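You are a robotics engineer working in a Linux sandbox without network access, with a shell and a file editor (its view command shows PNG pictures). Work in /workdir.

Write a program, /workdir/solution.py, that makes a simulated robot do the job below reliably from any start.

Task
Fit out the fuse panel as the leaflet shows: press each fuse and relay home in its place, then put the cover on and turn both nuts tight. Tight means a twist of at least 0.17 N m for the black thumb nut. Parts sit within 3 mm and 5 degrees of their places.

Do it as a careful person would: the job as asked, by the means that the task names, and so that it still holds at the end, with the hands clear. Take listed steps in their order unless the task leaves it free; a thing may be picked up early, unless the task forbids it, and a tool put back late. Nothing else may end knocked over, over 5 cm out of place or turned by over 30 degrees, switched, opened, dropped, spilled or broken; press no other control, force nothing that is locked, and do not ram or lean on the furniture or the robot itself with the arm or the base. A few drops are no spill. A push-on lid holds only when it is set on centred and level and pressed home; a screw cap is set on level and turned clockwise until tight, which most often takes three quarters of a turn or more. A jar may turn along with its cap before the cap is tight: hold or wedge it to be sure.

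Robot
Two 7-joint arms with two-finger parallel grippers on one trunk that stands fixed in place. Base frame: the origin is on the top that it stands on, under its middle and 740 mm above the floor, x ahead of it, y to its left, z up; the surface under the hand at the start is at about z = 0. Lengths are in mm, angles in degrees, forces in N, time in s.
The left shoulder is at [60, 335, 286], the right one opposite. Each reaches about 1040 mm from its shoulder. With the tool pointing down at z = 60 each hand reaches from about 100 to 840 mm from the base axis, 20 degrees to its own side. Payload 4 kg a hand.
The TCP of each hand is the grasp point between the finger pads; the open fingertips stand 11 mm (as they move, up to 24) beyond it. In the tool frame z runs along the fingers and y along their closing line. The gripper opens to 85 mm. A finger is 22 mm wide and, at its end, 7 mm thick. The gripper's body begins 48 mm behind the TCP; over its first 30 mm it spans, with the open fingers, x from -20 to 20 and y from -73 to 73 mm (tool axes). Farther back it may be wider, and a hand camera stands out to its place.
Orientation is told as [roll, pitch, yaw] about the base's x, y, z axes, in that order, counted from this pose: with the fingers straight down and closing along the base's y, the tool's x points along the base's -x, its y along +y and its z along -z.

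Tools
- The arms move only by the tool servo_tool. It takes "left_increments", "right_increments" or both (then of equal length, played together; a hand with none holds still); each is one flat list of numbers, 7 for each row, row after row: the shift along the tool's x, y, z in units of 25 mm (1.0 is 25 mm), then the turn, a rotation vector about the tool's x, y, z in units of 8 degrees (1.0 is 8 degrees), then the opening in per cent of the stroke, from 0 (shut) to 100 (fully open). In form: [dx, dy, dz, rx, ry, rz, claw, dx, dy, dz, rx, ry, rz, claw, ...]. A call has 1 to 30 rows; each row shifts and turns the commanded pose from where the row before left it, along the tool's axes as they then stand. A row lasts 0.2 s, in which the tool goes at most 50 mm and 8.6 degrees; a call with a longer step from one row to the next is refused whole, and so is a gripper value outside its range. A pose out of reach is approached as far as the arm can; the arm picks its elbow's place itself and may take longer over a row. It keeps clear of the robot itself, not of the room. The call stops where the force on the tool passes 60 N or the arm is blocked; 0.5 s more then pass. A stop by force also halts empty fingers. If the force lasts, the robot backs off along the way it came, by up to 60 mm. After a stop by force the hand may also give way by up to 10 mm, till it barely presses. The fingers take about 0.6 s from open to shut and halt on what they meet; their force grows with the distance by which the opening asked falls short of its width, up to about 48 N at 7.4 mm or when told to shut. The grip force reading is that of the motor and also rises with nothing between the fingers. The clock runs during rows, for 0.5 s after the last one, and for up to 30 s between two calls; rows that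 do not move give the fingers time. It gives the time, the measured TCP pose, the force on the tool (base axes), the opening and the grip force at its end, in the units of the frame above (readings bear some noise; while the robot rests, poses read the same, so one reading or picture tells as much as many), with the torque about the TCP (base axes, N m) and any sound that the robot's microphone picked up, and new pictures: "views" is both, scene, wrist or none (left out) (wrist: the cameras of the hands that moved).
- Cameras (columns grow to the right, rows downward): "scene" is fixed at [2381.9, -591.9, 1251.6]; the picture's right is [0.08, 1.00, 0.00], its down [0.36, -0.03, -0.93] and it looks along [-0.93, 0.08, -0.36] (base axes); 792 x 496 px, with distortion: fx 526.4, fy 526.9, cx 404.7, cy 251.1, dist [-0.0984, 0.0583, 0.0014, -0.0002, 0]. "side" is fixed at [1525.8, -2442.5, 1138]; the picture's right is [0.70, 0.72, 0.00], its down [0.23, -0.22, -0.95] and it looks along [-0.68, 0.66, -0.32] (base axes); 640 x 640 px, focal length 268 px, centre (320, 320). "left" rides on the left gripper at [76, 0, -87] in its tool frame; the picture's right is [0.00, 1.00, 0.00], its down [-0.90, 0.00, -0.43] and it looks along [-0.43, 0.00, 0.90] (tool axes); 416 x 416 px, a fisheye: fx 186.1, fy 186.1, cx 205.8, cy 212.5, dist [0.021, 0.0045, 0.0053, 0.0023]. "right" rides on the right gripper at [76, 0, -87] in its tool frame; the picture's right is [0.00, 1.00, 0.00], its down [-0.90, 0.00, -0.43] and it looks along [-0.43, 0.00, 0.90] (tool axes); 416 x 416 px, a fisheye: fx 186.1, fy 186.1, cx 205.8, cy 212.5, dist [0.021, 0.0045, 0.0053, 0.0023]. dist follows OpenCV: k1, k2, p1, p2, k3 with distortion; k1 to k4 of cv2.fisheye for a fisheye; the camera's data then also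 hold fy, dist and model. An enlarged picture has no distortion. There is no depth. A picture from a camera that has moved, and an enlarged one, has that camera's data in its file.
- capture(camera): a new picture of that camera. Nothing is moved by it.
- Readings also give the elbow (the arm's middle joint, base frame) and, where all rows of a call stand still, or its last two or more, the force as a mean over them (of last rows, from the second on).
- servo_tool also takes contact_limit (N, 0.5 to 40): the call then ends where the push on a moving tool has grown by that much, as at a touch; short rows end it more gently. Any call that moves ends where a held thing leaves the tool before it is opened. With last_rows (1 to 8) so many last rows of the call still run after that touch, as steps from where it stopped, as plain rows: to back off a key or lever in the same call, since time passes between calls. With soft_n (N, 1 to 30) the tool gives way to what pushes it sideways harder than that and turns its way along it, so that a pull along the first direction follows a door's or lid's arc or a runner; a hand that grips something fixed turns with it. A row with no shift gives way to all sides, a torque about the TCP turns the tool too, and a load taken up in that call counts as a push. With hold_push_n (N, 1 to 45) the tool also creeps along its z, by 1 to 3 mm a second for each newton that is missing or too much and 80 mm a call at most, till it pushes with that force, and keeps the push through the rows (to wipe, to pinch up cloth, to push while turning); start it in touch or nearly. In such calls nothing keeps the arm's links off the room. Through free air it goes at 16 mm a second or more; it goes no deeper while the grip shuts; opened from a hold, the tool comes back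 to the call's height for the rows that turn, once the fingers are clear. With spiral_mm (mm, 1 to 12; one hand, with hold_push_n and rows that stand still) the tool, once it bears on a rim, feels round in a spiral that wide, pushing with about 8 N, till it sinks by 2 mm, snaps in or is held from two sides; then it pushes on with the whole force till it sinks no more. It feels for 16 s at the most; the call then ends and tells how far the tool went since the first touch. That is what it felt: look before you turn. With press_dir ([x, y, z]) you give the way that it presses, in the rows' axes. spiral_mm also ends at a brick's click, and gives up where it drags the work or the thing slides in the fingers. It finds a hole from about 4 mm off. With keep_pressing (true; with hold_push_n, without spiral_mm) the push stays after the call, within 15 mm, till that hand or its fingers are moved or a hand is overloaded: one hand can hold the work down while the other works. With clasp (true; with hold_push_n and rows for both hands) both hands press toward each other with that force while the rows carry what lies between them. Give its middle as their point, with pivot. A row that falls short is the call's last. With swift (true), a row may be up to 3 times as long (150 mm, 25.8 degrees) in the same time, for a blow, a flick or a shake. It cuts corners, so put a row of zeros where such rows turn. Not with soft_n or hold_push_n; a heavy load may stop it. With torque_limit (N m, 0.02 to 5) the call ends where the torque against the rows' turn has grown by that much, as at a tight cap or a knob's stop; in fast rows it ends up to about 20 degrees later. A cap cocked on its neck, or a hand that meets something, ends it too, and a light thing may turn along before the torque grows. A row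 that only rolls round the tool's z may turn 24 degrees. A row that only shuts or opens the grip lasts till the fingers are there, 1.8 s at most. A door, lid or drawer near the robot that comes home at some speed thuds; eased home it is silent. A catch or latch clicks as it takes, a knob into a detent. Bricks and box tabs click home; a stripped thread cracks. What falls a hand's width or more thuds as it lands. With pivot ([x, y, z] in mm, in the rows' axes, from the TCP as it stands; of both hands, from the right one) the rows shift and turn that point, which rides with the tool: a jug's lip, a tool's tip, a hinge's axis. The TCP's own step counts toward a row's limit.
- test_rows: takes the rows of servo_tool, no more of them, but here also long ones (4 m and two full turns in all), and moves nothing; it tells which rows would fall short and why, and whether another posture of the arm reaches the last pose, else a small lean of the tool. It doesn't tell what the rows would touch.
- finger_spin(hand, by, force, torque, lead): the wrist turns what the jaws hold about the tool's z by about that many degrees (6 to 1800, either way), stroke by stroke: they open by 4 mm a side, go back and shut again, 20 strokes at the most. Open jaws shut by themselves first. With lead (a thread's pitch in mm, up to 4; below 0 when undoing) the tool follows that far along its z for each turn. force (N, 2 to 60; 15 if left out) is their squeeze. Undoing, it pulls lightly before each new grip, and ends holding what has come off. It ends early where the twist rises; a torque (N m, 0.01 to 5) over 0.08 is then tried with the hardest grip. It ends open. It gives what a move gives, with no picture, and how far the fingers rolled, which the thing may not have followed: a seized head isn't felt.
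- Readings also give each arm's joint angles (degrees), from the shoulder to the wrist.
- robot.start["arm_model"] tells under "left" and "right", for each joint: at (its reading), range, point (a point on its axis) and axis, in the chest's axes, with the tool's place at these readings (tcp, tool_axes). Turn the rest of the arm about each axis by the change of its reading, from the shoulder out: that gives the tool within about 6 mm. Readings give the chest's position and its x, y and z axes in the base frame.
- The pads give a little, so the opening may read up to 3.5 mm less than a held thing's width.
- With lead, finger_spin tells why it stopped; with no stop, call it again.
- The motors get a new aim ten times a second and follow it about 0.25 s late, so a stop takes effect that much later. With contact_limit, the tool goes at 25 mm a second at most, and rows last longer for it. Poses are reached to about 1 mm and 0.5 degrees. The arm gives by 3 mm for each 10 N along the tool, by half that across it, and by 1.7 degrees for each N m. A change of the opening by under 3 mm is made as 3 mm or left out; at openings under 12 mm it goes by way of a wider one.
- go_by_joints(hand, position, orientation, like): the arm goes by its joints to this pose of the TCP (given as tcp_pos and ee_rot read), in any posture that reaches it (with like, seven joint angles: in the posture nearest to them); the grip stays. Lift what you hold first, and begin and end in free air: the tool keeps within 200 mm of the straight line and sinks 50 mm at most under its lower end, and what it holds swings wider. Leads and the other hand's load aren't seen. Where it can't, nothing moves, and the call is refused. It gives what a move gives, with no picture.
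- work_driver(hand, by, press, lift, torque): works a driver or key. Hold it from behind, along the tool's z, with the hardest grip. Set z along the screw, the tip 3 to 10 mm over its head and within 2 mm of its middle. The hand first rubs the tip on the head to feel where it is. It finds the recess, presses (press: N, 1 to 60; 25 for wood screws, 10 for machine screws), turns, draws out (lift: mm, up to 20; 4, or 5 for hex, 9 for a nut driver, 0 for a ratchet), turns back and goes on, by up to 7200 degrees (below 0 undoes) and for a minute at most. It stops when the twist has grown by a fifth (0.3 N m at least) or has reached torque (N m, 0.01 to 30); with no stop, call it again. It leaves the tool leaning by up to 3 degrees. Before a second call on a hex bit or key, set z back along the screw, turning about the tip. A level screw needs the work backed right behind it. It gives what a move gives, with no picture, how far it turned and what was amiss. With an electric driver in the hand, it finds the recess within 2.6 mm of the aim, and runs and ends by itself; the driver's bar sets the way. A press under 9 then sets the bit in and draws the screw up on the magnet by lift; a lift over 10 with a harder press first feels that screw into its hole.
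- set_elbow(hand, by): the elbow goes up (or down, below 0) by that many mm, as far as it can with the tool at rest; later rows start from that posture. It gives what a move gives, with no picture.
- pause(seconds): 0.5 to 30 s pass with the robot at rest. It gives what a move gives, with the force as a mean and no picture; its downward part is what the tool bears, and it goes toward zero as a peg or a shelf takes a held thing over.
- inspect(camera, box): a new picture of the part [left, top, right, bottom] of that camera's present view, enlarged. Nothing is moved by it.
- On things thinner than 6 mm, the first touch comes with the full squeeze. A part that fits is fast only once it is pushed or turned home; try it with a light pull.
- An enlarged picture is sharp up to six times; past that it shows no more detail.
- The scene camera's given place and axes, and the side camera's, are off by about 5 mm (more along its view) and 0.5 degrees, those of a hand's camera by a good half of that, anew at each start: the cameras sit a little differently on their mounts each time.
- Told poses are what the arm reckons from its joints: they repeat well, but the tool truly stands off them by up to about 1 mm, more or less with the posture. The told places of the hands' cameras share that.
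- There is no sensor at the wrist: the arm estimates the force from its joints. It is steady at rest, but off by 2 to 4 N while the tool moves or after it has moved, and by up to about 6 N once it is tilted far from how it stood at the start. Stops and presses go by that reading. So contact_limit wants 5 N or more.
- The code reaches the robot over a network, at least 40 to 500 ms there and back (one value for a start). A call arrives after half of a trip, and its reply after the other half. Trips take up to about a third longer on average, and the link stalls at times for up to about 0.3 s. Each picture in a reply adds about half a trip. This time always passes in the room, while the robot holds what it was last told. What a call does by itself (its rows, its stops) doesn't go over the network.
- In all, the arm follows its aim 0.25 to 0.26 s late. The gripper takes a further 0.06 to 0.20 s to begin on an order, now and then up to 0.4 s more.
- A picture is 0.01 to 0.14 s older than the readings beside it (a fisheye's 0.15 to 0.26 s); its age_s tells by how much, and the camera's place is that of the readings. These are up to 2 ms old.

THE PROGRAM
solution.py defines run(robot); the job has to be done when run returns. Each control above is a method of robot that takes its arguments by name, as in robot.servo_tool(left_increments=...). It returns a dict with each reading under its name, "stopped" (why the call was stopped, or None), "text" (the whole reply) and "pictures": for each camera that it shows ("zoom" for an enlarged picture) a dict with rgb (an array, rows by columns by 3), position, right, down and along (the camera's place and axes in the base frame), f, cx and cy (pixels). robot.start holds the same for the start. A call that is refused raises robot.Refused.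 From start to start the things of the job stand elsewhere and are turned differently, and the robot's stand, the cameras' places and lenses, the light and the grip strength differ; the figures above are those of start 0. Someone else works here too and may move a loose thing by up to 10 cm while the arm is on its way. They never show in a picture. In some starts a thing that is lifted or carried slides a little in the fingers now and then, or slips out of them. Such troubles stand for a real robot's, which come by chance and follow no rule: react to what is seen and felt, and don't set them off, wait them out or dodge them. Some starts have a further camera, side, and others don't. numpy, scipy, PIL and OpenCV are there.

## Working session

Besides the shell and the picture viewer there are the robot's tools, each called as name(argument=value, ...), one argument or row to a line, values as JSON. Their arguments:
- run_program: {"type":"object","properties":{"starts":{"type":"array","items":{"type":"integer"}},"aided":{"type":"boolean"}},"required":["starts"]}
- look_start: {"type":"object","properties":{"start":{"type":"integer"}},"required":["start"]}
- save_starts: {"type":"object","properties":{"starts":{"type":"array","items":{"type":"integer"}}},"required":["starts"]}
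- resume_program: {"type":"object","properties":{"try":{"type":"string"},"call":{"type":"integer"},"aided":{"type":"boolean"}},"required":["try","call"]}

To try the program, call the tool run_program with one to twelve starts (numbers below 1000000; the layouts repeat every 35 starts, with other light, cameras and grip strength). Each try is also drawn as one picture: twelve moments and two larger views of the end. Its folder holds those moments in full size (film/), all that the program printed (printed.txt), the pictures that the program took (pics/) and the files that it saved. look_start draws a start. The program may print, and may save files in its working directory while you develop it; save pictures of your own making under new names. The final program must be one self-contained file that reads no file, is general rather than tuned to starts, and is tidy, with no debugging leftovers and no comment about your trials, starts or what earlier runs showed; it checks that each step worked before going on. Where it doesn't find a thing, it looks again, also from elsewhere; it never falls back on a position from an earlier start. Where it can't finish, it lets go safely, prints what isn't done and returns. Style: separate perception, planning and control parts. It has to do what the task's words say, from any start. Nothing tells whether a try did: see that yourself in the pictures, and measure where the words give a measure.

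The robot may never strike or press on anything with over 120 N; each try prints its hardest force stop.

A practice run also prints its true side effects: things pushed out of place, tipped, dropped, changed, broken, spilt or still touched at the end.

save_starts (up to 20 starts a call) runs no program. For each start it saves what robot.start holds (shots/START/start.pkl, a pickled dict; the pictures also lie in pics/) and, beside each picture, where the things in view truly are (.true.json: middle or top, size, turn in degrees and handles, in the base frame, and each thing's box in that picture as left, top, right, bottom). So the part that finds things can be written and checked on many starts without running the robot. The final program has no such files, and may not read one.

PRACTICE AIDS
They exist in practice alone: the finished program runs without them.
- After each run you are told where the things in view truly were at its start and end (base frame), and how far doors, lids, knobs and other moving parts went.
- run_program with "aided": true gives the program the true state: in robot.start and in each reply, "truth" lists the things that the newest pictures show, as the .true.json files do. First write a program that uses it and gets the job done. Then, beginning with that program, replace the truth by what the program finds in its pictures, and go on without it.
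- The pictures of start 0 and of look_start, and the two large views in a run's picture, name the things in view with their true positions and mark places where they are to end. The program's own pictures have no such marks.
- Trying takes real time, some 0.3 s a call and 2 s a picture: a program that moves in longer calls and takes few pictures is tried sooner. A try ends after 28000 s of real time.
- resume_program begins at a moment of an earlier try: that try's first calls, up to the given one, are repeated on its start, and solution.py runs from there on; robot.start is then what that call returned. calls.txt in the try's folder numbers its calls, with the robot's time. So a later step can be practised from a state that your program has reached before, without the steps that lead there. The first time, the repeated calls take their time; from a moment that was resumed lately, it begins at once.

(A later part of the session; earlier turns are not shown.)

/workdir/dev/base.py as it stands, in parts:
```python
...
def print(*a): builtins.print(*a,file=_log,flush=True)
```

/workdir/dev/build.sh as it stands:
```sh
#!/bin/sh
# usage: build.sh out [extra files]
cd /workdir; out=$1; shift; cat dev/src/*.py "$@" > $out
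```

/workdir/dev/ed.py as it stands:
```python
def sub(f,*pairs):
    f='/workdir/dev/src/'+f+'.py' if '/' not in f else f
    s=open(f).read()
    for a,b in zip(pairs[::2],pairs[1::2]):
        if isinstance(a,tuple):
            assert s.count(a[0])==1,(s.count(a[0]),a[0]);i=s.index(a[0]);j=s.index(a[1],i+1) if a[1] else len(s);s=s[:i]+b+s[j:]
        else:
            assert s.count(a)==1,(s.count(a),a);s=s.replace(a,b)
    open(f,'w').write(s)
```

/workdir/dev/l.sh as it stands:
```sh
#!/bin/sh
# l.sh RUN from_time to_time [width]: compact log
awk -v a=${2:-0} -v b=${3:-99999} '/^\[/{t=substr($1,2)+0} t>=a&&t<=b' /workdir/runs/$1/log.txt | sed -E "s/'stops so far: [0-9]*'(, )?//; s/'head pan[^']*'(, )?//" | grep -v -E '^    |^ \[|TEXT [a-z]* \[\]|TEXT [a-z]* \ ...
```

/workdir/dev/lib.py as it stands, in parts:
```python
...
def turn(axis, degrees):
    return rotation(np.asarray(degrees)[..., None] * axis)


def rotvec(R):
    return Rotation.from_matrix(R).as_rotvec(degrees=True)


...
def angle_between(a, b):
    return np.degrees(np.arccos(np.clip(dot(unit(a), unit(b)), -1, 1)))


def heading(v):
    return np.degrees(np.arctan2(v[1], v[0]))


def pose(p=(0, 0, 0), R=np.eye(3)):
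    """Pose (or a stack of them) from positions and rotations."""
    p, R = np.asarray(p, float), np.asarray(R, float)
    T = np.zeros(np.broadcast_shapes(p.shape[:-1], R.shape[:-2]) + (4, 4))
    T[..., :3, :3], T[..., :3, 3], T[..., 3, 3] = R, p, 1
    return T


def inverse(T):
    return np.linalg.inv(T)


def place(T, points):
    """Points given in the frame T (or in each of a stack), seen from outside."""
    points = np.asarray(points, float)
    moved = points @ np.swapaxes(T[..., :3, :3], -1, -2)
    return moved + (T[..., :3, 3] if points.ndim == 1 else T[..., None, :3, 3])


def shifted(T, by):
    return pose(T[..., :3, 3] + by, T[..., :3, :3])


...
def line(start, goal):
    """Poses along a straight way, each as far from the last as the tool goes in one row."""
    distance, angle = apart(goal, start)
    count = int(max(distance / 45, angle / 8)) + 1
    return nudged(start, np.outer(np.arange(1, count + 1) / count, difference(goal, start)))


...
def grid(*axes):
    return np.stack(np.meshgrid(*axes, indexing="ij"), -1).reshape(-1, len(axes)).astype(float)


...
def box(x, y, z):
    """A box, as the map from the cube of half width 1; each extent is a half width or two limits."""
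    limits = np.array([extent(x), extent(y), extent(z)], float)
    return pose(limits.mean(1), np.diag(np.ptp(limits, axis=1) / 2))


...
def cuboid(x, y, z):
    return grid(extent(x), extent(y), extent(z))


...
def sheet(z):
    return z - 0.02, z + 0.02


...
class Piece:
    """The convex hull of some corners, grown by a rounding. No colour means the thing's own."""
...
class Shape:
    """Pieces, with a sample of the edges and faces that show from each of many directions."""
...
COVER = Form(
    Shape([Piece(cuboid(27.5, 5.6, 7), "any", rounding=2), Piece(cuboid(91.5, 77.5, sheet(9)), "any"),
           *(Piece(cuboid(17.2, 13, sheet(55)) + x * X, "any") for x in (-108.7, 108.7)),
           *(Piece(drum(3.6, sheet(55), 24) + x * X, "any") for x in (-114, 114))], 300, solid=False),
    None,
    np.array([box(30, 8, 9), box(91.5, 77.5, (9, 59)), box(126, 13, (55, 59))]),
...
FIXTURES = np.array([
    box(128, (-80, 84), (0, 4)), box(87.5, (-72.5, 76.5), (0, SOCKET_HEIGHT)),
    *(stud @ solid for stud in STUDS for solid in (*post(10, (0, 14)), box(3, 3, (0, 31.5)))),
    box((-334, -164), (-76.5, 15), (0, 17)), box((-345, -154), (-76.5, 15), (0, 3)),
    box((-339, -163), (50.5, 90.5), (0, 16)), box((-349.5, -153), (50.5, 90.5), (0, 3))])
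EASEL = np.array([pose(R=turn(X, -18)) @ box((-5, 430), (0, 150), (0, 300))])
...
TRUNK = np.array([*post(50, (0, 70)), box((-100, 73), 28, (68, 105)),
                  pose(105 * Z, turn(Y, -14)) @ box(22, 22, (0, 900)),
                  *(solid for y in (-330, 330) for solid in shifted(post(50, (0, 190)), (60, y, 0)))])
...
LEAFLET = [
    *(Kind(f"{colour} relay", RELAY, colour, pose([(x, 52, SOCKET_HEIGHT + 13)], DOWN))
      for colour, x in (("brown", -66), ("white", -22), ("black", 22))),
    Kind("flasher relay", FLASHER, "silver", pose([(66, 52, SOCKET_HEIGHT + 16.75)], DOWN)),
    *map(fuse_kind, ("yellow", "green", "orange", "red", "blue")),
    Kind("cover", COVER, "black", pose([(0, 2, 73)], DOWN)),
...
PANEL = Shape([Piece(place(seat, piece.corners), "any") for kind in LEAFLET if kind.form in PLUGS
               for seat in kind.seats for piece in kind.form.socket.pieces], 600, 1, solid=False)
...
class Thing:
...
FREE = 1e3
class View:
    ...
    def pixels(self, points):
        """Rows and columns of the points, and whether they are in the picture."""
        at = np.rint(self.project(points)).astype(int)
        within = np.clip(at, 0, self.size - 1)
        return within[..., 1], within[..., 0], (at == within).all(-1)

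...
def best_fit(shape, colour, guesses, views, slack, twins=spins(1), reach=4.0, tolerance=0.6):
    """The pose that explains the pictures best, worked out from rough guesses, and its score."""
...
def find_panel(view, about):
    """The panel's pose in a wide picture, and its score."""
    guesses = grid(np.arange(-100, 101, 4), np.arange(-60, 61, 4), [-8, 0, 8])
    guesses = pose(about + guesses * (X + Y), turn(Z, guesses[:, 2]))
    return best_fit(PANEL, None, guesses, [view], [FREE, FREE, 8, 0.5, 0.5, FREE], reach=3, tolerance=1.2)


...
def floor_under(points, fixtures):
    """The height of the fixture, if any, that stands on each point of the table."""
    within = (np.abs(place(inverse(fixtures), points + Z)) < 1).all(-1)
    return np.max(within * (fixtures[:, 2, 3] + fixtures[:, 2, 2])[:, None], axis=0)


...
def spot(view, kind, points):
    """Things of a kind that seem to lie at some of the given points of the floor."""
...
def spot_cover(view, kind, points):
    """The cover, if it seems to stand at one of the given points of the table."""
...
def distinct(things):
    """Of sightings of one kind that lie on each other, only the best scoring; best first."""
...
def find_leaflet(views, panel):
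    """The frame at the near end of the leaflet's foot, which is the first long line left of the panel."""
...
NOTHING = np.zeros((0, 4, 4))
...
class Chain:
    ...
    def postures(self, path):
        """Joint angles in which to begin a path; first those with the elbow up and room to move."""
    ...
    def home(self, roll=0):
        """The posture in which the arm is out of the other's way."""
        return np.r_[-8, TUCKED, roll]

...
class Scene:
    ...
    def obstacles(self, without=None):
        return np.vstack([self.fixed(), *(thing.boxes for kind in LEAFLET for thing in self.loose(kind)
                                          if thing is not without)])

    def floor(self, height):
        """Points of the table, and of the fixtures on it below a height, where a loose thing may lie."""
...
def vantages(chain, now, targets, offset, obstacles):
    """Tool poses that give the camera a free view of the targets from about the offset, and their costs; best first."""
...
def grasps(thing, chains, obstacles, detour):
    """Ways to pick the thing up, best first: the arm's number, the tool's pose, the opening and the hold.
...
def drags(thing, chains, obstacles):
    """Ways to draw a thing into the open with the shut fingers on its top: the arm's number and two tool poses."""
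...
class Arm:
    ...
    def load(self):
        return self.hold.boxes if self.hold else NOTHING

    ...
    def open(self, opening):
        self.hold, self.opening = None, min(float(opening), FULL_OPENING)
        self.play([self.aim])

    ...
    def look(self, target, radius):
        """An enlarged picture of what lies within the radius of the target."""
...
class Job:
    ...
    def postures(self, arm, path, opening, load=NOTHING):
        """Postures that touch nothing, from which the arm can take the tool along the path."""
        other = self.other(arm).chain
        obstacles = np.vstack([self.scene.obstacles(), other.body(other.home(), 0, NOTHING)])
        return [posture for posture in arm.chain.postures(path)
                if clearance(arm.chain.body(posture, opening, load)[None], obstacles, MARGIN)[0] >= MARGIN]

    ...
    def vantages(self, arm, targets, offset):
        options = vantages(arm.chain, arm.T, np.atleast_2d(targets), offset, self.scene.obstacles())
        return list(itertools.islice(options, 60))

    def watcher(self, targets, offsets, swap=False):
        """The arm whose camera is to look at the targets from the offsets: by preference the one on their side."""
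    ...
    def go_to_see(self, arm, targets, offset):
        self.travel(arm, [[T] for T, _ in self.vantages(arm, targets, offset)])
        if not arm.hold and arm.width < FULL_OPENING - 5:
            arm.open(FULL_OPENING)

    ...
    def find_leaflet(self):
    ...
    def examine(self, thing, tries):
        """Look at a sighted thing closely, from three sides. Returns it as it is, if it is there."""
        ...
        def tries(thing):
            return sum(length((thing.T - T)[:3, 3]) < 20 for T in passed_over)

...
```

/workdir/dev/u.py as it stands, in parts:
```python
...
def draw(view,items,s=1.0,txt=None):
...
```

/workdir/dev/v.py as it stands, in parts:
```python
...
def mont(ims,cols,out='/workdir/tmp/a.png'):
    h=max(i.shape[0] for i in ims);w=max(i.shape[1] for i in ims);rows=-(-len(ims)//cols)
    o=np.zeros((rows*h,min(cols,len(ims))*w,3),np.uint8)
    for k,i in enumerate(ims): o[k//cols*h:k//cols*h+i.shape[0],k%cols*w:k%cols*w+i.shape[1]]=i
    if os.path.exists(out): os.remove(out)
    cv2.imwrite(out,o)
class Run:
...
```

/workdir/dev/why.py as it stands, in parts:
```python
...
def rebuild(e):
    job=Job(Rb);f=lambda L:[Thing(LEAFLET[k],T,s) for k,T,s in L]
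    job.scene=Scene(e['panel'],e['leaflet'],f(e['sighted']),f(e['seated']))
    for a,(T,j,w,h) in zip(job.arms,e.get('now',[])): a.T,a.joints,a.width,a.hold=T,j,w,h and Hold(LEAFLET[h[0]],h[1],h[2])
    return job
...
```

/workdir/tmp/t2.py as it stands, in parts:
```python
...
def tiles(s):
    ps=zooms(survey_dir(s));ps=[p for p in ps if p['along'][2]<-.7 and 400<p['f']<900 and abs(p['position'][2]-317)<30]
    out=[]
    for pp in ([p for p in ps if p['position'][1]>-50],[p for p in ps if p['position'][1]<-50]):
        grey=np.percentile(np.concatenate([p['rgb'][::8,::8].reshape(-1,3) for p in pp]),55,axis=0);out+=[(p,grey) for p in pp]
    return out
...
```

View /workdir/tmp/a.png

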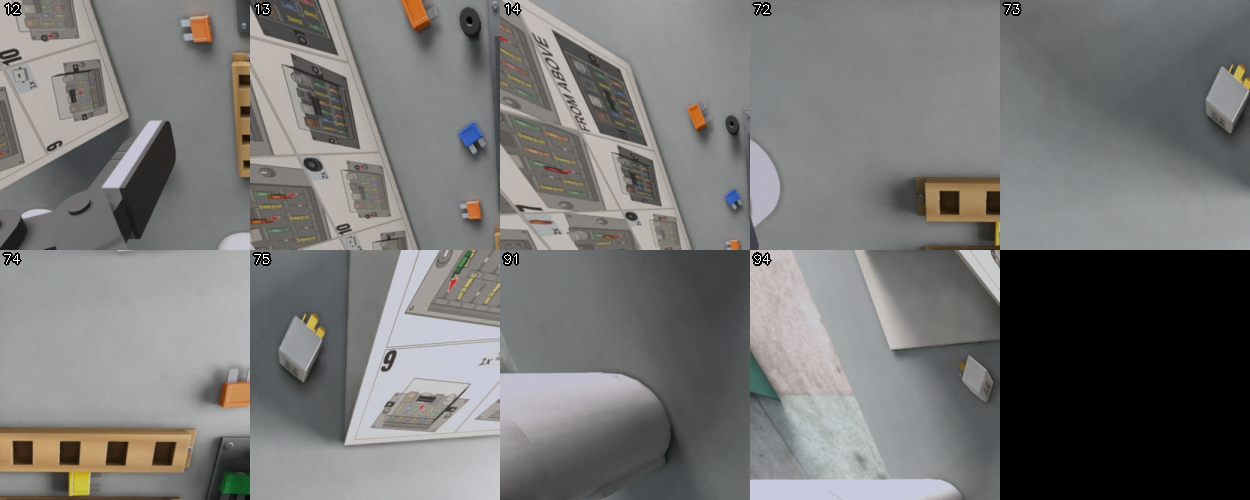

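```bash
cd /workdir; cat > tmp/e.py <<'E'
from ed import sub
sub('d_plan',
('''    def floor(self, height):''','''

def find_way'''),
'''    def floor(self, view, height):
        """The points in view, of the table and of the fixtures below a height, where a loose thing may lie."""
        points = grid(np.arange(0, 1100, 6), np.arange(-440, 400, 6), [0])
        points[:, 2] = floor_under(points, np.vstack([self.panel @ FIXTURES, TRUNK]))
        if self.leaflet is not None:
            points = points[~hidden(points + 10 * Y, view.T[:3, 3], self.leaflet @ EASEL[0])]
        return points[(points[:, 2] < height) & view.pixels(points)[2]]
''')
sub('c_see','''def resting_poses(''','''def hidden(points, eye, solid):
    """Which of the points a box hides from the eye."""
    start, ends = place(inverse(solid), eye), place(inverse(solid), points)
    crossings = (np.array([-1, 1])[:, None, None] - start) / (ends - start + 1e-9)
    return np.maximum(crossings.min(0).max(-1), 0) < np.minimum(crossings.max(0).min(-1), 1)


def resting_poses(''')
sub('f_job','offset, floor, before):','offset, height, before):',
'''floor[view.pixels(floor)[2]]''','''scene.floor(view, height)''',
'''            sighted += spot_cover(arm.look(tiles.mean(0) + 70 * X, 280), cover, scene.floor(1))
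''','''            view = arm.look(tiles.mean(0) + 70 * X, 280)
            sighted += spot_cover(view, cover, scene.floor(view, 1))
''',
'self.scene.floor(30), self','30, self',
'floor, before = self.scene.floor(30 if self.surveys else 10), self','height, before = 30 if self.surveys else 10, self',
'290), floor, before)','290), height, before)')
E
dev/py tmp/e.py; dev/build.sh dev/lib.py
cat > tmp/t33.py <<'E'
from why import *
from multiprocessing import Pool
def one(s):
    R=Run(f'/workdir/keep/{s}');job=rebuild([e for e in R.events if e['tag']=='state'][0]);found=[];o=s+str(job.scene.leaflet[:2,3])
    for v in R.views[:112]:
        if v['radius']==100 and v['target'][1]>0:
            view=R.view(v['n']);pts=job.scene.floor(view,10)
            found+=[t for k in LEAFLET if k.form is not COVER for t in spot(view,k,pts)]
    for t in distinct(found):
        q=place(inverse(job.scene.leaflet),t.T[:3,3])
        if q[1]>-20 and t.score>0.2: o+=f' {t.kind.name[:7]}{t.T[:2,3].round()}{t.score:.2f}'
    return o
with Pool(2) as p: print('\n'.join(p.map(one,sorted(os.listdir('/workdir/keep')))))
E
dev/py tmp/t33.py
```

```text
041_start104[193.3 248.8] thumb n[107. 302.]0.36 thumb n[  7. 328.]0.35 thumb n[549. 182.]0.32 thumb n[573. 179.]0.29 thumb n[  5. 307.]0.27 thumb n[  2. 358.]0.27 thumb n[115. 329.]0.26
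041_start51[399.  212.6] thumb n[  0. 339.]0.32 thumb n[  4. 316.]0.32 thumb n[538. 209.]0.25 thumb n[559. 210.]0.24 flasher[296. 189.]0.20
041_start53[262.7 190.9] thumb n[  3. 336.]0.26 thumb n[545. 217.]0.25 thumb n[ 17. 308.]0.22
041_start97[277.1 205.5] thumb n[ 16. 305.]0.48 thumb n[  1. 332.]0.39 thumb n[  1. 353.]0.34 thumb n[718. 200.]0.24 thumb n[723. 232.]0.21
044_start144[266.5 144.9] thumb n[ 19. 306.]0.52 white r[237. 217.]0.51 thumb n[234. 203.]0.47 thumb n[  4. 332.]0.46 flasher[234. 214.]0.38 thumb n[255. 201.]0.32 thumb n[ -7. 381.]0.28 thumb n[244. 241.]0.28 thumb n[218. 231.]0.27 yellow [248. 239.]0.27 thumb n[ 33. 288.]0.24 thumb n[ 63. 288.]0.23 thumb n[ -9. 355.]0.22 white r[240. 135.]0.21 thumb n[266. 156.]0.20 black r[247. 235.]0.20
```

```bash
cd /workdir; cat tmp/t7.py | head -30; dev/l.sh 041_start104 0 200 140 | grep -v TEXT | head; cat > tmp/t30.py <<'E'
from why import *
import json
def truth(n):
    return {t['name']:t for f in glob.glob(f'/workdir/shots/{n%35}/pics/*.true.json') for t in json.load(open(f))['things']}
for d in sorted(glob.glob('/workdir/runs/04[0134]*')+glob.glob('/workdir/runs/032*')):
    n=int(d.split('start')[1]);R=Run(d)
    job=rebuild([e for e in R.events if e['tag']=='state'][0]);t=truth(n).get('leaflet');L=job.scene.leaflet
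    print(n,sum(v['radius']==210 for v in R.views),L is not None and t and (place(inverse(L),t['centre'])[:2].round().astype(int).tolist(),round(heading(L[:3,0])-t['yaw'])),end='; ')
print(t)
E
dev/py tmp/t30.py
```

```text
import sys,pickle,time;sys.path.insert(0,'/workdir/dev')
from lib import *
import u,multiprocessing as mp
F=pickle.load(open('tmp/found.pkl','rb'));PL=pickle.load(open('tmp/panels.pkl','rb'))
class Rb: start=pickle.load(open('/workdir/shots/0/start.pkl','rb'))
def one(s):
    job=Job(Rb);o=[]
    c=[t for t in u.truth(s) if 'cover' in t['name']][0]
    job.scene=sc=Scene(*PL[s],[Thing(LEAFLET[-2],pose((*c['centre'][:2],59),tool_axes(c['yaw'])),1)]+[Thing(LEAFLET[k],shifted(T,4*Z*(k==10)),v) for k,T,v in F[s] if T[2,3]<17])
    for k in LEAFLET:
        for th,seat in zip(sc.loose(k),sc.panel@k.seats):
            t=time.time();g=None
            def detour(n,h):
                a=job.arms[n];return 8*(not(h.upright and a.serves(seat) or h.passable and job.other(a).serves(seat)))
            for i,(n,T,op,h) in enumerate(itertools.islice(grasps(th,[a.chain for a in job.arms],sc.obstacles(th),detour),60)):
                if job.postures(job.arms[n],[T@pose(-60*Z),T,shifted(T,60*Z)],max(op,40)): g=1;break
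            q=place(inverse(sc.panel),th.T[:3,3]).round().astype(int)
            if g is None: o.append(f'NONE {k.name}{q}');pickle.dump((s,LEAFLET.index(k),th.T,sc.obstacles(th)),open(f'tmp/none/{s}_{len(o)}.pkl','wb'))
            elif k.form in (COVER,NUT): pass
            elif detour(n,h): o.append(f'det {k.colour} w{h.width:.0f}')
            if time.time()-t>5: o.append(f'{time.time()-t:.0f}s')
            sc.sighted.remove(th);sc.seated.append(Thing(k,seat))
    return f'{s}: '+'; '.join(o)
if __name__=='__main__':
    with mp.Pool(2) as p: print('\n'.join(p.map(one,range(35))))
[39s c21] cal [0.62 2.72 -1.45 0.15 -0.12 0.08] [580.11 -40.01 0 ] -0.21 0.21
[69s c37] PRINT Setback: the fuse panel is not to be seen.
[69s c37] RECOVER
[101s c55] PRINT Setback: the fuse panel is not to be seen.
[101s c55] RECOVER
[150s c76] cal [-1.33 -2.06 -1.87 0.19 0.24 -0.36] [580.48 -39.5 0 ] 0.22 0.23
[156s c81] SURVEY
37 2 None; 41 2 None; 43 2 None; 49 2 None; 57 2 None; 59 2 None; 61 2 None; 62 2 None; 63 2 None; 65 2 None; 69 2 None; 70 2 None; 104 2 None; 36 2 None; 38 2 None; 40 2 None; 45 2 None; 51 2 None; 53 2 None; 54 2 None; 56 2 None; 60 2 None; 96 2 None; 97 2 None; 104 12 None; 51 2 None; 53 2 None; 97 2 None; 104 3 None; 97 3 None; 120 2 None; 122 2 None; 123 2 None; 125 2 None; 132 2 None; 139 2 None; 144 2 None; 147 2 None; 149 2 None; 151 2 None; 152 2 None; 153 2 None; None
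```

```bash
cd /workdir; cat > tmp/t30.py <<'E'
from why import *
ims=[]
for d in ['/workdir/keep/041_start104']+sorted(glob.glob('/workdir/runs/043*')):
    R=Run(d)
    if not R.files: continue
    for v in R.views:
        if v['radius']==210:
            view=R.view(v['n']);P,s=find_panel(view,v['target']);print(d[-3:],v['n'],v['side'],v['target'][:2],P[:3,3],round(s,2),v['grey'])
            if len(ims)<4: ims.append(draw(view,[(PANEL,P)],0.8,''))
mont(ims,4)
E
dev/py tmp/t30.py
```

```text
104 0 right [530. -60.] [578.6 -40.3  -1.8] 0.58 [130. 138. 127.]
104 6 left [530. -60.] [580.5 -36.    0.4] 0.29 [134. 134. 125.]
104 7 left [640. -60.] [580.7 -35.7   0.7] 0.28 [134. 134. 125.]
104 8 left [420. -60.] [488.8 -35.8   5.5] 0.2 [134. 134. 125.]
104 9 left [530.  50.] [558.5   7.8   0.6] 0.18 [134. 134. 125.]
104 10 left [ 530. -170.] [ 548.3 -105.6    1. ] 0.08 [134. 134. 125.]
104 11 left [530. -60.] [579.8 -36.1  -1.5] 0.2 [134. 134. 125.]
104 12 left [640. -60.] [577.4 -35.1   6.1] 0.17 [134. 134. 125.]
104 13 left [420. -60.] [517.3 -36.3   5.7] 0.15 [134. 134. 125.]
104 14 left [530.  50.] [613.1   9.3   7.6] 0.14 [134. 134. 125.]
104 15 left [ 530. -170.] [ 600.  -110.3   -0.8] 0.07 [134. 134. 125.]
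104 16 left [530. -60.] [576.2 -38.7  -1. ] 0.43 [134. 134. 125.]
104 0 right [530. -60.] [578.8 -40.1  -2.2] 0.54 [129. 136. 126.]
104 6 left [530. -60.] [578.9 -36.4   3.6] 0.29 [134. 134. 125.]
104 7 left [640. -60.] [581.1 -35.7   0.7] 0.3 [134. 134. 125.]
t97 0 right [530. -60.] [578.2 -41.9   2.4] 0.49 [135. 135. 131.]
t97 6 left [530. -60.] [580.7 -43.3   7.4] 0.3 [164. 162. 154.]
t97 7 left [640. -60.] [580.  -43.3   9. ] 0.32 [164. 162. 154.]
```

View /workdir/tmp/a.png

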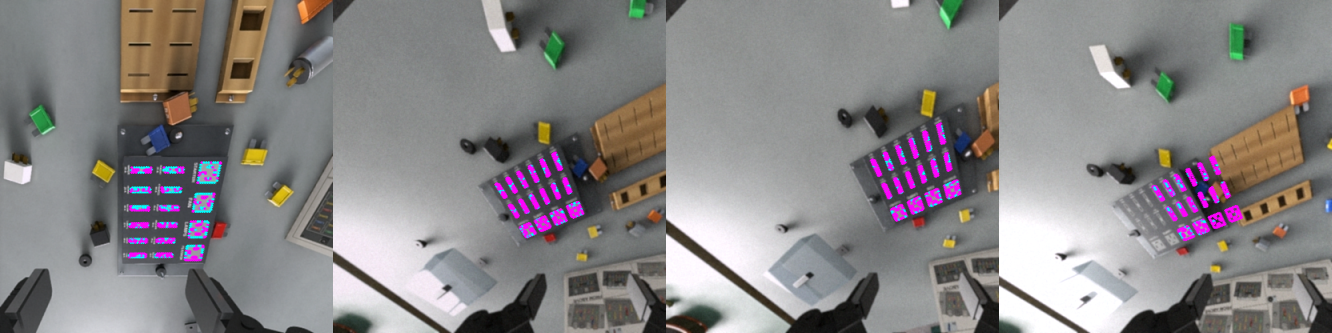

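```bash
cd /workdir; cat > tmp/e.py <<'E'
from ed import sub
sub('f_job',
'''            panel, score = find_panel(arm.look(about, 210), about)
''','''            for radius in (210, 130):
                panel, score = find_panel(arm.look(about, radius), about)
                about = panel[:3, 3] * (X + Y)
''',
'''                passed_over.append(thing.T)
                if seen := self.examine(thing, tries(thing) - 1):
                    return seen
                if thing.score > kind.sure:
''','''                passed_over.append(thing.T)
                likely = thing.score > kind.sure
                thing.score *= 0.8  # so that a sighting which cannot be examined makes way for others
                if seen := self.examine(thing, tries(thing) - 1):
                    return seen
                if likely:
''')
sub('d_plan','np.arange(0, 1100, 6)','np.arange(24, 1100, 6)')
E
dev/py tmp/e.py; dev/build.sh dev/lib.py
cat > tmp/t30.py <<'E'
from why import *
import collections
o=collections.defaultdict(list);P={}
for d in sorted(glob.glob('/workdir/runs/04[0134]*')+glob.glob('/workdir/runs/03[012]*')):
    n=int(d.split('start')[1]);R=Run(d);S=[e for e in R.events if e['tag']=='state']
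    if not S: continue
    L=S[0]['leaflet'];P[n%35]=S[0]
    o[n%35].append('None' if L is None else f'{L[0,3]:.0f},{L[1,3]:.0f},{heading(L[:3,0]):.0f}')
print('; '.join(f"{k}: {' '.join(o[k])}" for k in sorted(o)))
pickle.dump(P,open('/workdir/keep/states.pkl','wb'))
E
dev/py tmp/t30.py
```

```text
0: 321,178,7; 1: 216,153,3 212,155,3 229,154,2; 2: 189,217,2; 3: 278,223,2 288,220,2; 4: 274,154,4 267,145,4; 5: 427,259,-4; 6: 255,157,13; 7: 251,125,2 255,122,2; 8: 211,213,-5 195,215,-5; 9: 233,118,12 263,129,12; 10: 237,201,-2 235,191,-1; 11: 294,154,2 290,145,2; 12: 265,130,2 255,131,0; 13: 303,180,6 278,186,6; 14: 235,172,3; 15: 257,115,4 262,109,4; 16: 416,210,6 395,212,5 399,213,5; 17: 209,207,-2 154,219,-2; 18: 270,189,9 267,192,8 263,191,8 273,189,10; 19: 403,183,3; 20: 232,220,-6 242,230,-7; 21: 302,201,6 288,196,6; 22: 236,150,5; 23: 322,194,6; 24: 326,189,-0; 25: 255,172,6 244,170,6; 26: 263,194,6 263,194,6; 27: 275,206,-4 279,206,-4 277,205,-4 281,207,-4 289,211,-4; 28: 303,106,9 304,103,9; 29: 297,209,7; 30: 238,185,2; 31: 342,219,0; 32: 408,213,-3; 33: 340,171,2; 34: 206,239,-8 179,249,-8 193,249,-9 161,251,-9 205,247,-9
```

```bash
cd /workdir; grep -l -i leaflet shots/*/pics/*.true.json start0/pics/* 2>/dev/null | head -3; grep -h -o -i '"name": "[^"]*leaflet[^}]*' shots/*/pics/*.true.json | head -3; sed -n 1,112p dev/src/b_models.py
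```

```text
# ======================================================================================
# Models: what the things of the job look like and where they belong
# ======================================================================================


def cuboid(x, y, z):
    return grid(extent(x), extent(y), extent(z))


def drum(radius, z, sides=36):
    ring = radius * turn(Z, np.arange(sides) * 360 / sides) @ X
    return np.vstack([ring + level * Z for level in extent(z)])


def blade(at, yaw, width, reach):
    """Corners of a flat contact with a tapered tip."""
    corners = np.vstack([cuboid(width / 2, 0.4, (0, reach - 1.8)), cuboid(width / 2 - 1.2, 0.2, [reach])])
    return place(pose(at, turn(Z, yaw)), corners)


def sheet(z):
    return z - 0.02, z + 0.02


@dataclass
class Piece:
    """The convex hull of some corners, grown by a rounding. No colour means the thing's own."""
    corners: np.ndarray
    colour: str = None
    rounding: float = 0.0
    creases: bool = False

    @cached_property
    def hull(self):
        return ConvexHull(self.corners)

    @cached_property
    def edges(self):
        """Points along the edges, with the edge's direction and the normals on either side."""
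        normals, rows = self.hull.equations[:, :3], []
        for i, neighbours in enumerate(self.hull.neighbors):
            for j in neighbours:
                if i < j and normals[i] @ normals[j] < 0.9999:
                    a, b = self.corners[np.intersect1d(*self.hull.simplices[[i, j]])]
                    n = round(length(b - a) / 0.7)
                    rows += [(a + (b - a) * (k + 0.5) / n, unit(b - a), *normals[[i, j]]) for k in range(n)]
        return np.swapaxes(rows, 0, 1)

    @cached_property
    def skin(self):
        """Points spread over the faces, with their normals."""
        random = np.random.default_rng(0)
        triangles = self.corners[self.hull.simplices]
        area = length(np.cross(triangles[:, 1] - triangles[:, 0], triangles[:, 2] - triangles[:, 0]))
        chosen = random.choice(len(area), int(12 * area.sum() ** 0.3), p=area / area.sum())
        points = np.einsum("nk,nki->ni", random.dirichlet([1, 1, 1], len(chosen)), triangles[chosen])
        return points, self.hull.equations[chosen, :3]

    def outline(self, eye, margin=0.0):
        """Points and directions of the edges that show from the eye."""
        points, tangents, left, right = self.edges
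        sees_left, sees_right = dot(left, eye - points) > 0, dot(right, eye - points) > 0
        rim = sees_left != sees_right
        crease = sees_left & sees_right & (dot(left, right) < 0.6) & self.creases
        outward = unit(np.cross(tangents, eye - points))
        outward *= np.sign(dot(outward, left + right))[:, None]
        points = points + (self.rounding + margin) * np.where(rim[:, None], outward, unit(left + right))
        return np.c_[points, tangents][rim | crease]

    def hides(self, points, eye):
        planes = np.unique(self.hull.equations.round(5), axis=0)
        outside = points @ planes[:, :3].T + planes[:, 3] - self.rounding
        slope = unit(eye - points) @ planes[:, :3].T + 1e-9
        crossing = -outside / slope
        return np.where(slope < 0, crossing, 0.1).max(1) < np.where(slope > 0, crossing, np.inf).min(1)


class Shape:
    """Pieces, with a sample of the edges and faces that show from each of many directions."""

    def __init__(self, pieces, samples=80, directions=500, solid=True):
        self.pieces, self.samples, self.solid = pieces, samples, solid
        heights = np.linspace(-1, 1, directions)
        round_about = turn(Z, 137.508 * np.arange(len(heights))) @ X
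        self.directions = round_about * np.sqrt(1 - heights**2)[:, None] + np.outer(heights, Z)
        self.corners = np.vstack([piece.corners for piece in pieces])
        self.pins = [piece for piece in pieces if piece.colour == "brass"]
        self.colours = list(dict.fromkeys(piece.colour for piece in pieces)) + ["not brass"] * bool(self.pins)

    @cached_property
    def aspects(self):
        return [np.array(table, np.float32) for table in zip(*map(self.aspect, 170 * self.directions))]

    def aspect(self, eye):
        edges, faces = [], [(0, 0, 0, -1)]
        for piece in self.pieces:
            points, normals = piece.skin
            points = points[(dot(normals, eye - points) > 0) & (piece.colour != "any")]
            colour = np.full(len(points), self.colours.index(piece.colour))
            for found, rows in ((edges, piece.outline(eye)), (faces, np.c_[points, colour])):
                for other in self.pieces:
                    if other is not piece and self.solid:
                        rows = rows[~other.hides(rows[:, :3], eye)]
                found += list(rows)
        for pin in self.pins:
            beside = pin.outline(eye, margin=1.2)[:, :3]
            for other in self.pins:
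                beside = beside[~other.hides(2 * beside - eye, eye)]
            faces += [(*point, len(self.colours) - 1) for point in beside]
        edges, faces = np.array(edges), np.array(faces)
        apparent = np.cumsum(length(np.cross(edges[:, 3:], eye - edges[:, :3])))
        return (edges[np.searchsorted(apparent, np.linspace(0, apparent[-1], self.samples))],
```

```bash
cd /workdir; cat > tmp/t36.py <<'E'
from why import *
from multiprocessing import Pool
def board(l=420,h=297,t=18): return Shape([Piece(cuboid((0,l),sheet(0),(0,h))@turn(X,-t).T,"any")],400,1,solid=False)
B=board()
def one(d):
    R=Run(d);L=[e for e in R.events if e['tag']=='state'][0]['leaflet'];views=[R.view(v['n']) for v in R.views if v['radius']==150][:3]
    g=grid(np.arange(-30,80,3),np.arange(-12,13,3),[-2,-1,0,1,2])
    T,s=best_fit(B,None,L@pose(g*(X+Y)+210*X,turn(Z,g[:,2]))@pose(-210*X),views,[FREE,FREE,0.5,3,0.2,FREE],reach=3,tolerance=1.5)
    return f'{int(d.split("start")[1])%35} {L[:2,3]} {T[:3,3]} {rotvec(T[:3,:3])} {s:.2f}',[draw(v,[(B,T)],0.8,'') for v in views]
with Pool(2) as p: o=p.map(one,sorted(glob.glob('/workdir/runs/044*')+glob.glob('/workdir/keep/041*')))
print('\n'.join(sorted(a for a,_ in o)));mont(sum([b for _,b in o[:4]],[])[:6],3)
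E
dev/py tmp/t36.py
```

```text
11 [290.  144.8] [301.8 145.4   0.1] [-10.8   0.2   2.8] 0.42
12 [254.9 131.2] [216.6 123.    0.3] [-11.    0.2   1.2] 0.47
13 [278.1 186.1] [313.9 192.1  -0. ] [ 0.2 -0.   6.1] 0.32
15 [261.8 109.2] [256.9 110.4  -0.1] [-4.7  0.1  3.5] 0.39
16 [399.  212.6] [424.6 215.6  -0.2] [-3.4  0.1  6.4] 0.24
17 [153.7 218.5] [213.3 209.3   0.2] [-6.2 -0.2 -2.7] 0.39
18 [262.7 190.9] [290.4 202.    0. ] [ 0.3 -0.   9.2] 0.27
18 [272.6 188.6] [292.9 195.   -0.1] [ 0.3 -0.   9.3] 0.30
20 [241.9 230.2] [251.2 223.6  -0.1] [-8.9 -0.6 -7.7] 0.42
27 [277.1 205.5] [303.6 204.3   0.1] [-0.9  0.1 -3.5] 0.33
27 [289.4 210.7] [297.5 210.1  -0.1] [-2.7 -0.1 -3.5] 0.35
34 [193.3 248.8] [214.  247.4  -0.2] [-7.  -0.5 -9.6] 0.43
34 [205.2 246.9] [213.7 246.7   0.1] [-6.4 -0.4 -9.4] 0.41
4 [266.5 144.9] [273.  148.2   0.1] [-3.6  0.   4.1] 0.38
7 [254.9 122.2] [253.8 117.9   0.2] [-7.6  0.3  2.6] 0.40
9 [262.8 129.5] [281.  126.5  -0.1] [-1.7  0.1 11.6] 0.26
```

View /workdir/tmp/a.png

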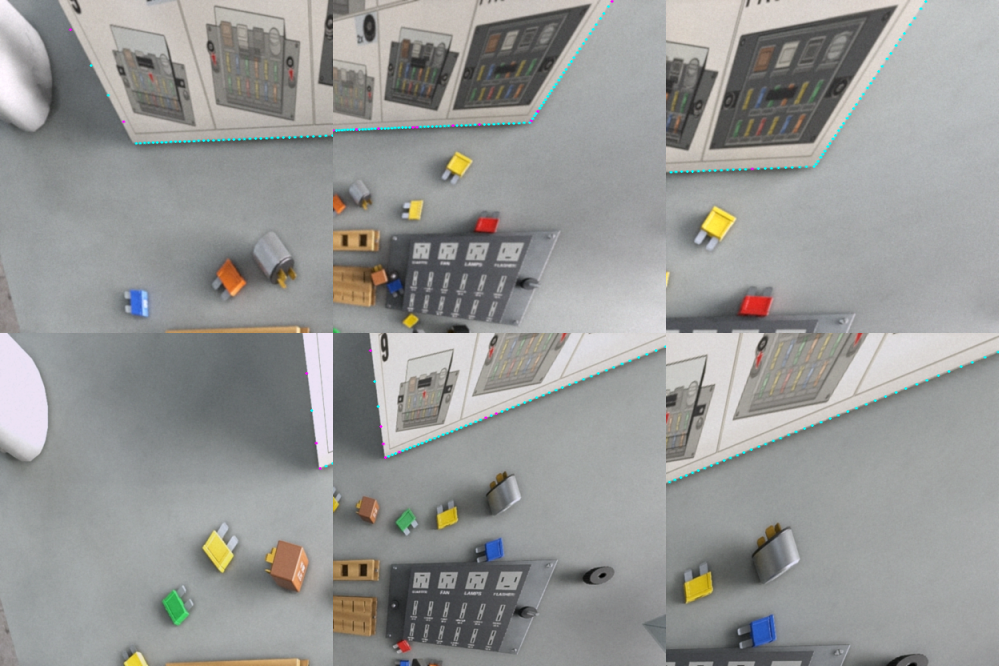

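```bash
cd /workdir; cat > tmp/t36.py <<'E'
from why import *
from multiprocessing import Pool
B=Shape([Piece(cuboid(210,148.5,sheet(0)),"any")],400,1,solid=False)
def one(d):
    R=Run(d);L=[e for e in R.events if e['tag']=='state'][0]['leaflet'];views=[R.view(v['n']) for v in R.views if v['radius']==150][:3]
    x,y,yaw,lean=grid(np.arange(180,290,3),np.arange(-12,13,3),[-1.5,0,1.5],[60,64,68,72]).T
    G=L@pose(np.c_[x,y,0*x],turn(Z,yaw)@turn(X,lean))@pose(148.5*Y)
    T,s=best_fit(B,None,G,views,[FREE,FREE,3,3,0.2,FREE],reach=3,tolerance=1.5)
    F=T@pose((-210,-148.5,0))
    return f'{int(d.split("start")[1])%35} {L[:2,3]} {F[:3,3]} yaw {heading(F[:3,0]):.1f} lean {angle_between(F[:3,1],Z):.1f} {s:.2f}',[draw(v,[(B,T)],0.8,'') for v in views]
with Pool(2) as p: o=p.map(one,sorted(glob.glob('/workdir/runs/044*')+glob.glob('/workdir/keep/041*')))
print('\n'.join(sorted(a for a,_ in o)));mont(sum([b for a,b in o if a[:3] in ('12 ','9 [')],[])[:6],3)
E
time dev/py tmp/t36.py
```

```text
11 [290.  144.8] [309.8 146.3  -1. ] yaw 2.5 lean 30.2 0.65
12 [254.9 131.2] [318.2 125.5  -1. ] yaw 1.0 lean 29.8 0.50
13 [278.1 186.1] [310.8 181.6   5.4] yaw 6.3 lean 29.5 0.57
15 [261.8 109.2] [274.3 113.   -3. ] yaw 3.3 lean 29.6 0.62
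16 [399.  212.6] [423.3 217.2  -2.8] yaw 6.1 lean 28.9 0.47
17 [153.7 218.5] [220.7 205.4   6.2] yaw -2.6 lean 30.4 0.60
18 [262.7 190.9] [279.3 194.2  -1.7] yaw 9.1 lean 29.3 0.54
18 [272.6 188.6] [277.  193.6  -1.9] yaw 9.2 lean 30.0 0.55
20 [241.9 230.2] [251.4 220.9   4.4] yaw -7.3 lean 30.5 0.61
27 [277.1 205.5] [295.9 204.8   0.2] yaw -3.6 lean 30.5 0.57
27 [289.4 210.7] [299.  200.5   5.3] yaw -3.7 lean 30.2 0.59
34 [193.3 248.8] [214.1 244.4   4.8] yaw -9.3 lean 30.0 0.59
34 [205.2 246.9] [213.  243.6   5.2] yaw -9.2 lean 30.3 0.59
4 [266.5 144.9] [281.5 149.2  -0.4] yaw 3.8 lean 30.6 0.65
7 [254.9 122.2] [268.9 119.2  -1.2] yaw 2.4 lean 30.5 0.68
9 [262.8 129.5] [276.5 125.    1. ] yaw 11.3 lean 30.1 0.48
real	0m17.025s
user	0m31.764s
sys	0m0.655s
```

```bash
cd /workdir; sed -i 's/\[60,64,68,72\]/[60]/; s/\[FREE,FREE,3,3,0.2,FREE\]/[FREE,FREE,0.1,0.1,0.1,FREE]/; s/np.arange(180,290,3),np.arange(-12,13,3),\[-1.5,0,1.5\]/np.arange(150,310,3),np.arange(-18,13,3),np.arange(-2,3)/' tmp/t36.py; dev/py tmp/t36.py
```

```text
11 [290.  144.8] [301.  145.7  -0.4] yaw 2.4 lean 30.0 0.63
12 [254.9 131.2] [216.3 123.5   0.1] yaw 0.9 lean 30.0 0.58
13 [278.1 186.1] [307.5 184.6  -0.1] yaw 6.0 lean 30.0 0.57
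15 [261.8 109.2] [273.3 111.3  -0.1] yaw 3.4 lean 30.0 0.62
16 [399.  212.6] [423.8 215.1   0.3] yaw 6.2 lean 30.2 0.46
17 [153.7 218.5] [215.7 209.5  -0.3] yaw -2.5 lean 29.9 0.59
18 [262.7 190.9] [280. 193.  -0.] yaw 9.1 lean 30.0 0.53
18 [272.6 188.6] [278.5 191.9   0.3] yaw 9.4 lean 30.0 0.55
20 [241.9 230.2] [247.5 224.1  -0.2] yaw -7.0 lean 30.1 0.60
27 [277.1 205.5] [296.1 204.9  -0.1] yaw -3.6 lean 30.1 0.56
27 [289.4 210.7] [296.  203.7  -0. ] yaw -3.5 lean 30.0 0.59
34 [193.3 248.8] [209.  248.4  -0.4] yaw -9.0 lean 29.9 0.58
34 [205.2 246.9] [208.4 247.6  -0.1] yaw -8.8 lean 30.0 0.58
4 [266.5 144.9] [281.7 149.    0. ] yaw 3.9 lean 30.1 0.65
7 [254.9 122.2] [260.6 118.5  -0.1] yaw 2.3 lean 30.1 0.62
9 [262.8 129.5] [276.2 125.3   0.3] yaw 11.4 lean 30.0 0.48
```

View /workdir/tmp/a.png

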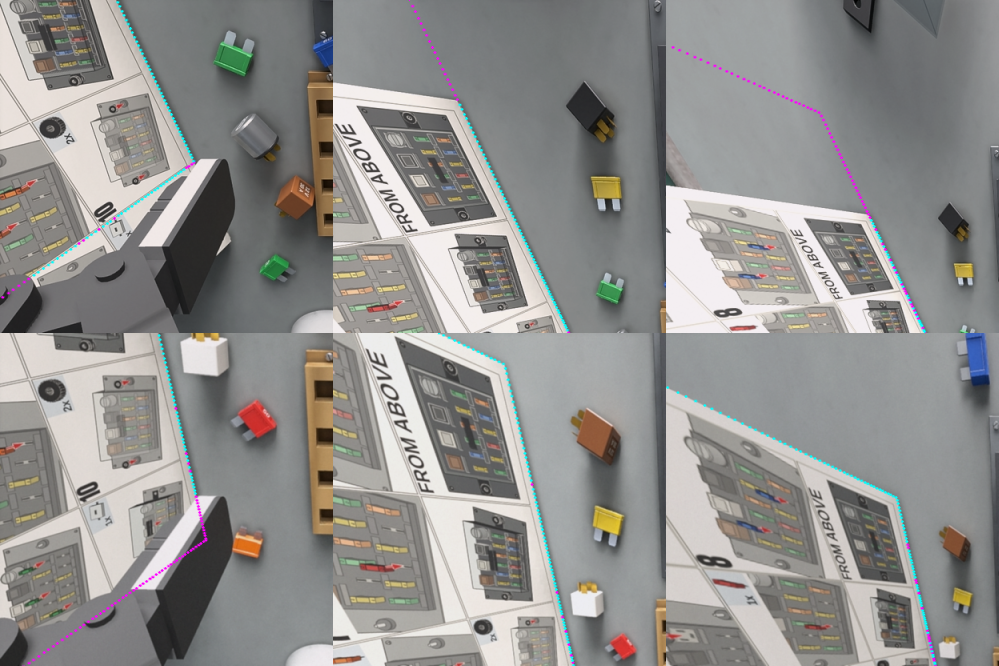

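```bash
cd /workdir; cat > tmp/e.py <<'E'
from ed import sub
sub('b_models','''EASEL = np.array([pose(R=turn(X, -18)) @ box((-5, 430), (0, 150), (0, 300))])
''','''EASEL = np.array([pose(R=turn(X, -25)) @ box((-6, 426), (-2, 130), (0, 305))])  # in the frame of its near corner
BOARD = Shape([Piece(cuboid(210, 148.5, sheet(0)), "any")], 400, 1, solid=False)
BOARD_PLACE = pose(R=turn(X, 60)) @ pose((210, 148.5, 0))
''')
sub('c_see','''    return max(nearest, key=lambda line: line[0], default=(0, None))[1]
''','''    if not nearest:
        return None
    count, rough = max(nearest, key=lambda line: line[0])
    shifts = grid(np.arange(-130, 100, 3) + 2 * count, np.arange(-18, 13, 3), np.arange(-2, 3))
    guesses = rough @ pose(shifts * (X + Y), turn(Z, shifts[:, 2])) @ pose(-2 * count * X) @ BOARD_PLACE
    board, _ = best_fit(BOARD, None, guesses, views, [FREE, FREE, 0.1, 0.1, 0.1, FREE], reach=3, tolerance=1.5)
    return board @ inverse(BOARD_PLACE)
''')
sub('f_job',('''            middle, offset = np.array([(500''','''            self.scene.leaflet = find'''),
'''            middle, offsets = np.array([500, self.scene.panel[1, 3] + 230, 0]), grid([70, -110], [-190], [330])
            arm, views = self.watcher(middle, offsets, swap), []
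            for offset in offsets:
                self.go_to_see(arm, middle, offset)
                views += [arm.look(middle + x * X, 150) for x in (-220, 0, 200)]
''')
E
dev/py tmp/e.py; dev/build.sh dev/lib.py
cat > tmp/t37.py <<'E'
from why import *
from multiprocessing import Pool
def test(a):
    d,ki,loc=a
    R=Run(d);job=rebuild([e for e in R.events if e['tag']=='state'][0]);sc=job.scene
    sc.leaflet=LL[d];sc.sighted=[];k=LEAFLET[ki];rng=np.random.default_rng(abs(int(sum(loc[1:]))))
    p=place(sc.leaflet,(*loc[1:],0))*(X+Y) if loc[0]=='L' else np.array([*loc[1:],0.])
    th=Thing(k,pose(p,turn(Z,rng.uniform(0,360)))@k.form.rests[0]);sc.sighted=[th]
    for arm in job.arms: arm.grey=np.full(3,130)
    offsets=(125+0.7*45)*(Z-0.45*turn(Z,np.array([0,120,240]))@X)
    see=[[int(next((c for T,c in job.vantages(arm,th.T[:3,3],o) if job.postures(arm,[T],85)),-1)) for o in offsets] for arm in job.arms]
    g='NONE'
    for n,T,op,h in itertools.islice(grasps(th,[a.chain for a in job.arms],sc.obstacles(th),lambda n,h:0),60):
        P=job.postures(job.arms[n],[T@pose(-60*Z),T,shifted(T,60*Z)],max(op,40));c=job.arms[n].chain
        if P and find_way(c,c.home(),P[0],max(op,40),NOTHING,sc.obstacles(),[]): g=f'grasp{n} lean{angle_between(T[:3,2],-Z):.0f}';break
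    else:
        for n,s,e in itertools.islice(drags(th,[a.chain for a in job.arms],sc.obstacles(th)),200):
            if job.postures(job.arms[n],[s@pose(-60*Z),s,e],0): g=f'drag{n}';break
    return f'{d[-3:]} {k.name[:8]} {loc} {p[:2].round()} see {see} {g}'
D=['/workdir/runs/044_start144','/workdir/runs/044_start139'];LL={}
for d in D:
    R=Run(d);LL[d]=find_leaflet([R.view(v['n']) for v in R.views if v['radius']==150][:3],[e for e in R.events if e['tag']=='state'][0]['panel']);print(LL[d][:3,3])
J=[(d,(1,4)[i%2],('L',*l)) for d in D for i,l in enumerate([(-25,20),(-25,50),(-30,80),(-70,80),(30,-22),(200,-22),(400,-22),(445,40)])]
J+=[(D[0],(1,4)[i%2],('T',*l)) for i,l in enumerate([(20,100),(10,-150),(30,200),(60,-230),(140,260),(140,-340),(250,-400),(500,-410),(900,-300),(1000,0),(-20,-120),(75,0)])]
with Pool(2) as p: print('\n'.join(p.map(test,J,1)))
E
time dev/py tmp/t37.py
```

```text
[281.7 149.    0.1]
[208.4 247.6  -0.1]
144 white re ('L', -25, 20) [255. 167.] see [[13, 0, 93], [13, 0, 77]] grasp0 lean15
144 yellow f ('L', -25, 50) [253. 197.] see [[13, 13, 107], [53, 13, 113]] drag0
144 white re ('L', -30, 80) [246. 227.] see [[13, 13, 107], [55, 13, 133]] grasp0 lean30
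144 yellow f ('L', -70, 80) [206. 224.] see [[13, 13, 89], [65, 13, 121]] grasp1 lean30
144 white re ('L', 30, -22) [313. 129.] see [[13, 0, 53], [13, 0, 53]] grasp0 lean0
144 yellow f ('L', 200, -22) [483. 141.] see [[13, 0, 53], [13, 0, 53]] grasp1 lean0
144 white re ('L', 400, -22) [682. 154.] see [[13, 25, 89], [13, 26, 63]] grasp1 lean0
144 yellow f ('L', 445, 40) [723. 219.] see [[125, 65, 131], [106, 52, 63]] NONE
139 white re ('L', -25, 20) [187. 271.] see [[63, 13, 77], [89, 25, 107]] grasp0 lean19
139 yellow f ('L', -25, 50) [191. 301.] see [[63, 63, 107], [119, 142, 255]] NONE
139 white re ('L', -30, 80) [191. 331.] see [[77, 89, 143], [205, 286, 255]] NONE
139 yellow f ('L', -70, 80) [151. 337.] see [[145, 65, 133], [448, 197, 274]] drag1
139 white re ('L', 30, -22) [235. 221.] see [[13, 0, 53], [55, 0, 77]] grasp0 lean0
139 yellow f ('L', 200, -22) [403. 195.] see [[13, 0, 53], [13, 0, 63]] grasp0 lean0
139 white re ('L', 400, -22) [600. 165.] see [[13, 12, 53], [13, 0, 50]] grasp1 lean0
139 yellow f ('L', 445, 40) [654. 219.] see [[63, 25, 119], [64, 13, 77]] drag0
144 white re ('T', 20, 100) [ 20. 100.] see [[13, 25, 0], [25, 25, 52]] grasp0 lean15
144 yellow f ('T', 10, -150) [  10. -150.] see [[26, 92, 12], [13, 25, 0]] grasp1 lean0
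144 white re ('T', 30, 200) [ 30. 200.] see [[13, 0, 53], [38, 12, 119]] grasp0 lean15
144 yellow f ('T', 60, -230) [  60. -230.] see [[133, 119, 25], [13, 77, 0]] grasp1 lean45
144 white re ('T', 140, 260) [140. 260.] see [[53, 13, 93], [105, 25, 143]] grasp0 lean30
144 yellow f ('T', 140, -340) [ 140. -340.] see [[132, 52, 52], [100, 42, 0]] grasp0 lean45
144 white re ('T', 250, -400) [ 250. -400.] see [[65, 0, 0], [42, 53, 12]] grasp0 lean15
144 yellow f ('T', 500, -410) [ 500. -410.] see [[12, 0, 0], [50, 144, 25]] grasp0 lean0
144 white re ('T', 900, -300) [ 900. -300.] see [[24, 77, 108], [142, 255, 179]] grasp0 lean30
144 yellow f ('T', 1000, 0) [1000.    0.] see [[89, 169, 209], [89, 209, 169]] NONE
144 white re ('T', -20, -120) [ -20. -120.] see [[25, 106, 52], [13, 25, 53]] grasp1 lean0
144 yellow f ('T', 75, 0) [75.  0.] see [[100, 0, 0], [100, 0, 0]] grasp1 lean45
real	0m38.713s
user	0m58.015s
sys	0m8.323s
```

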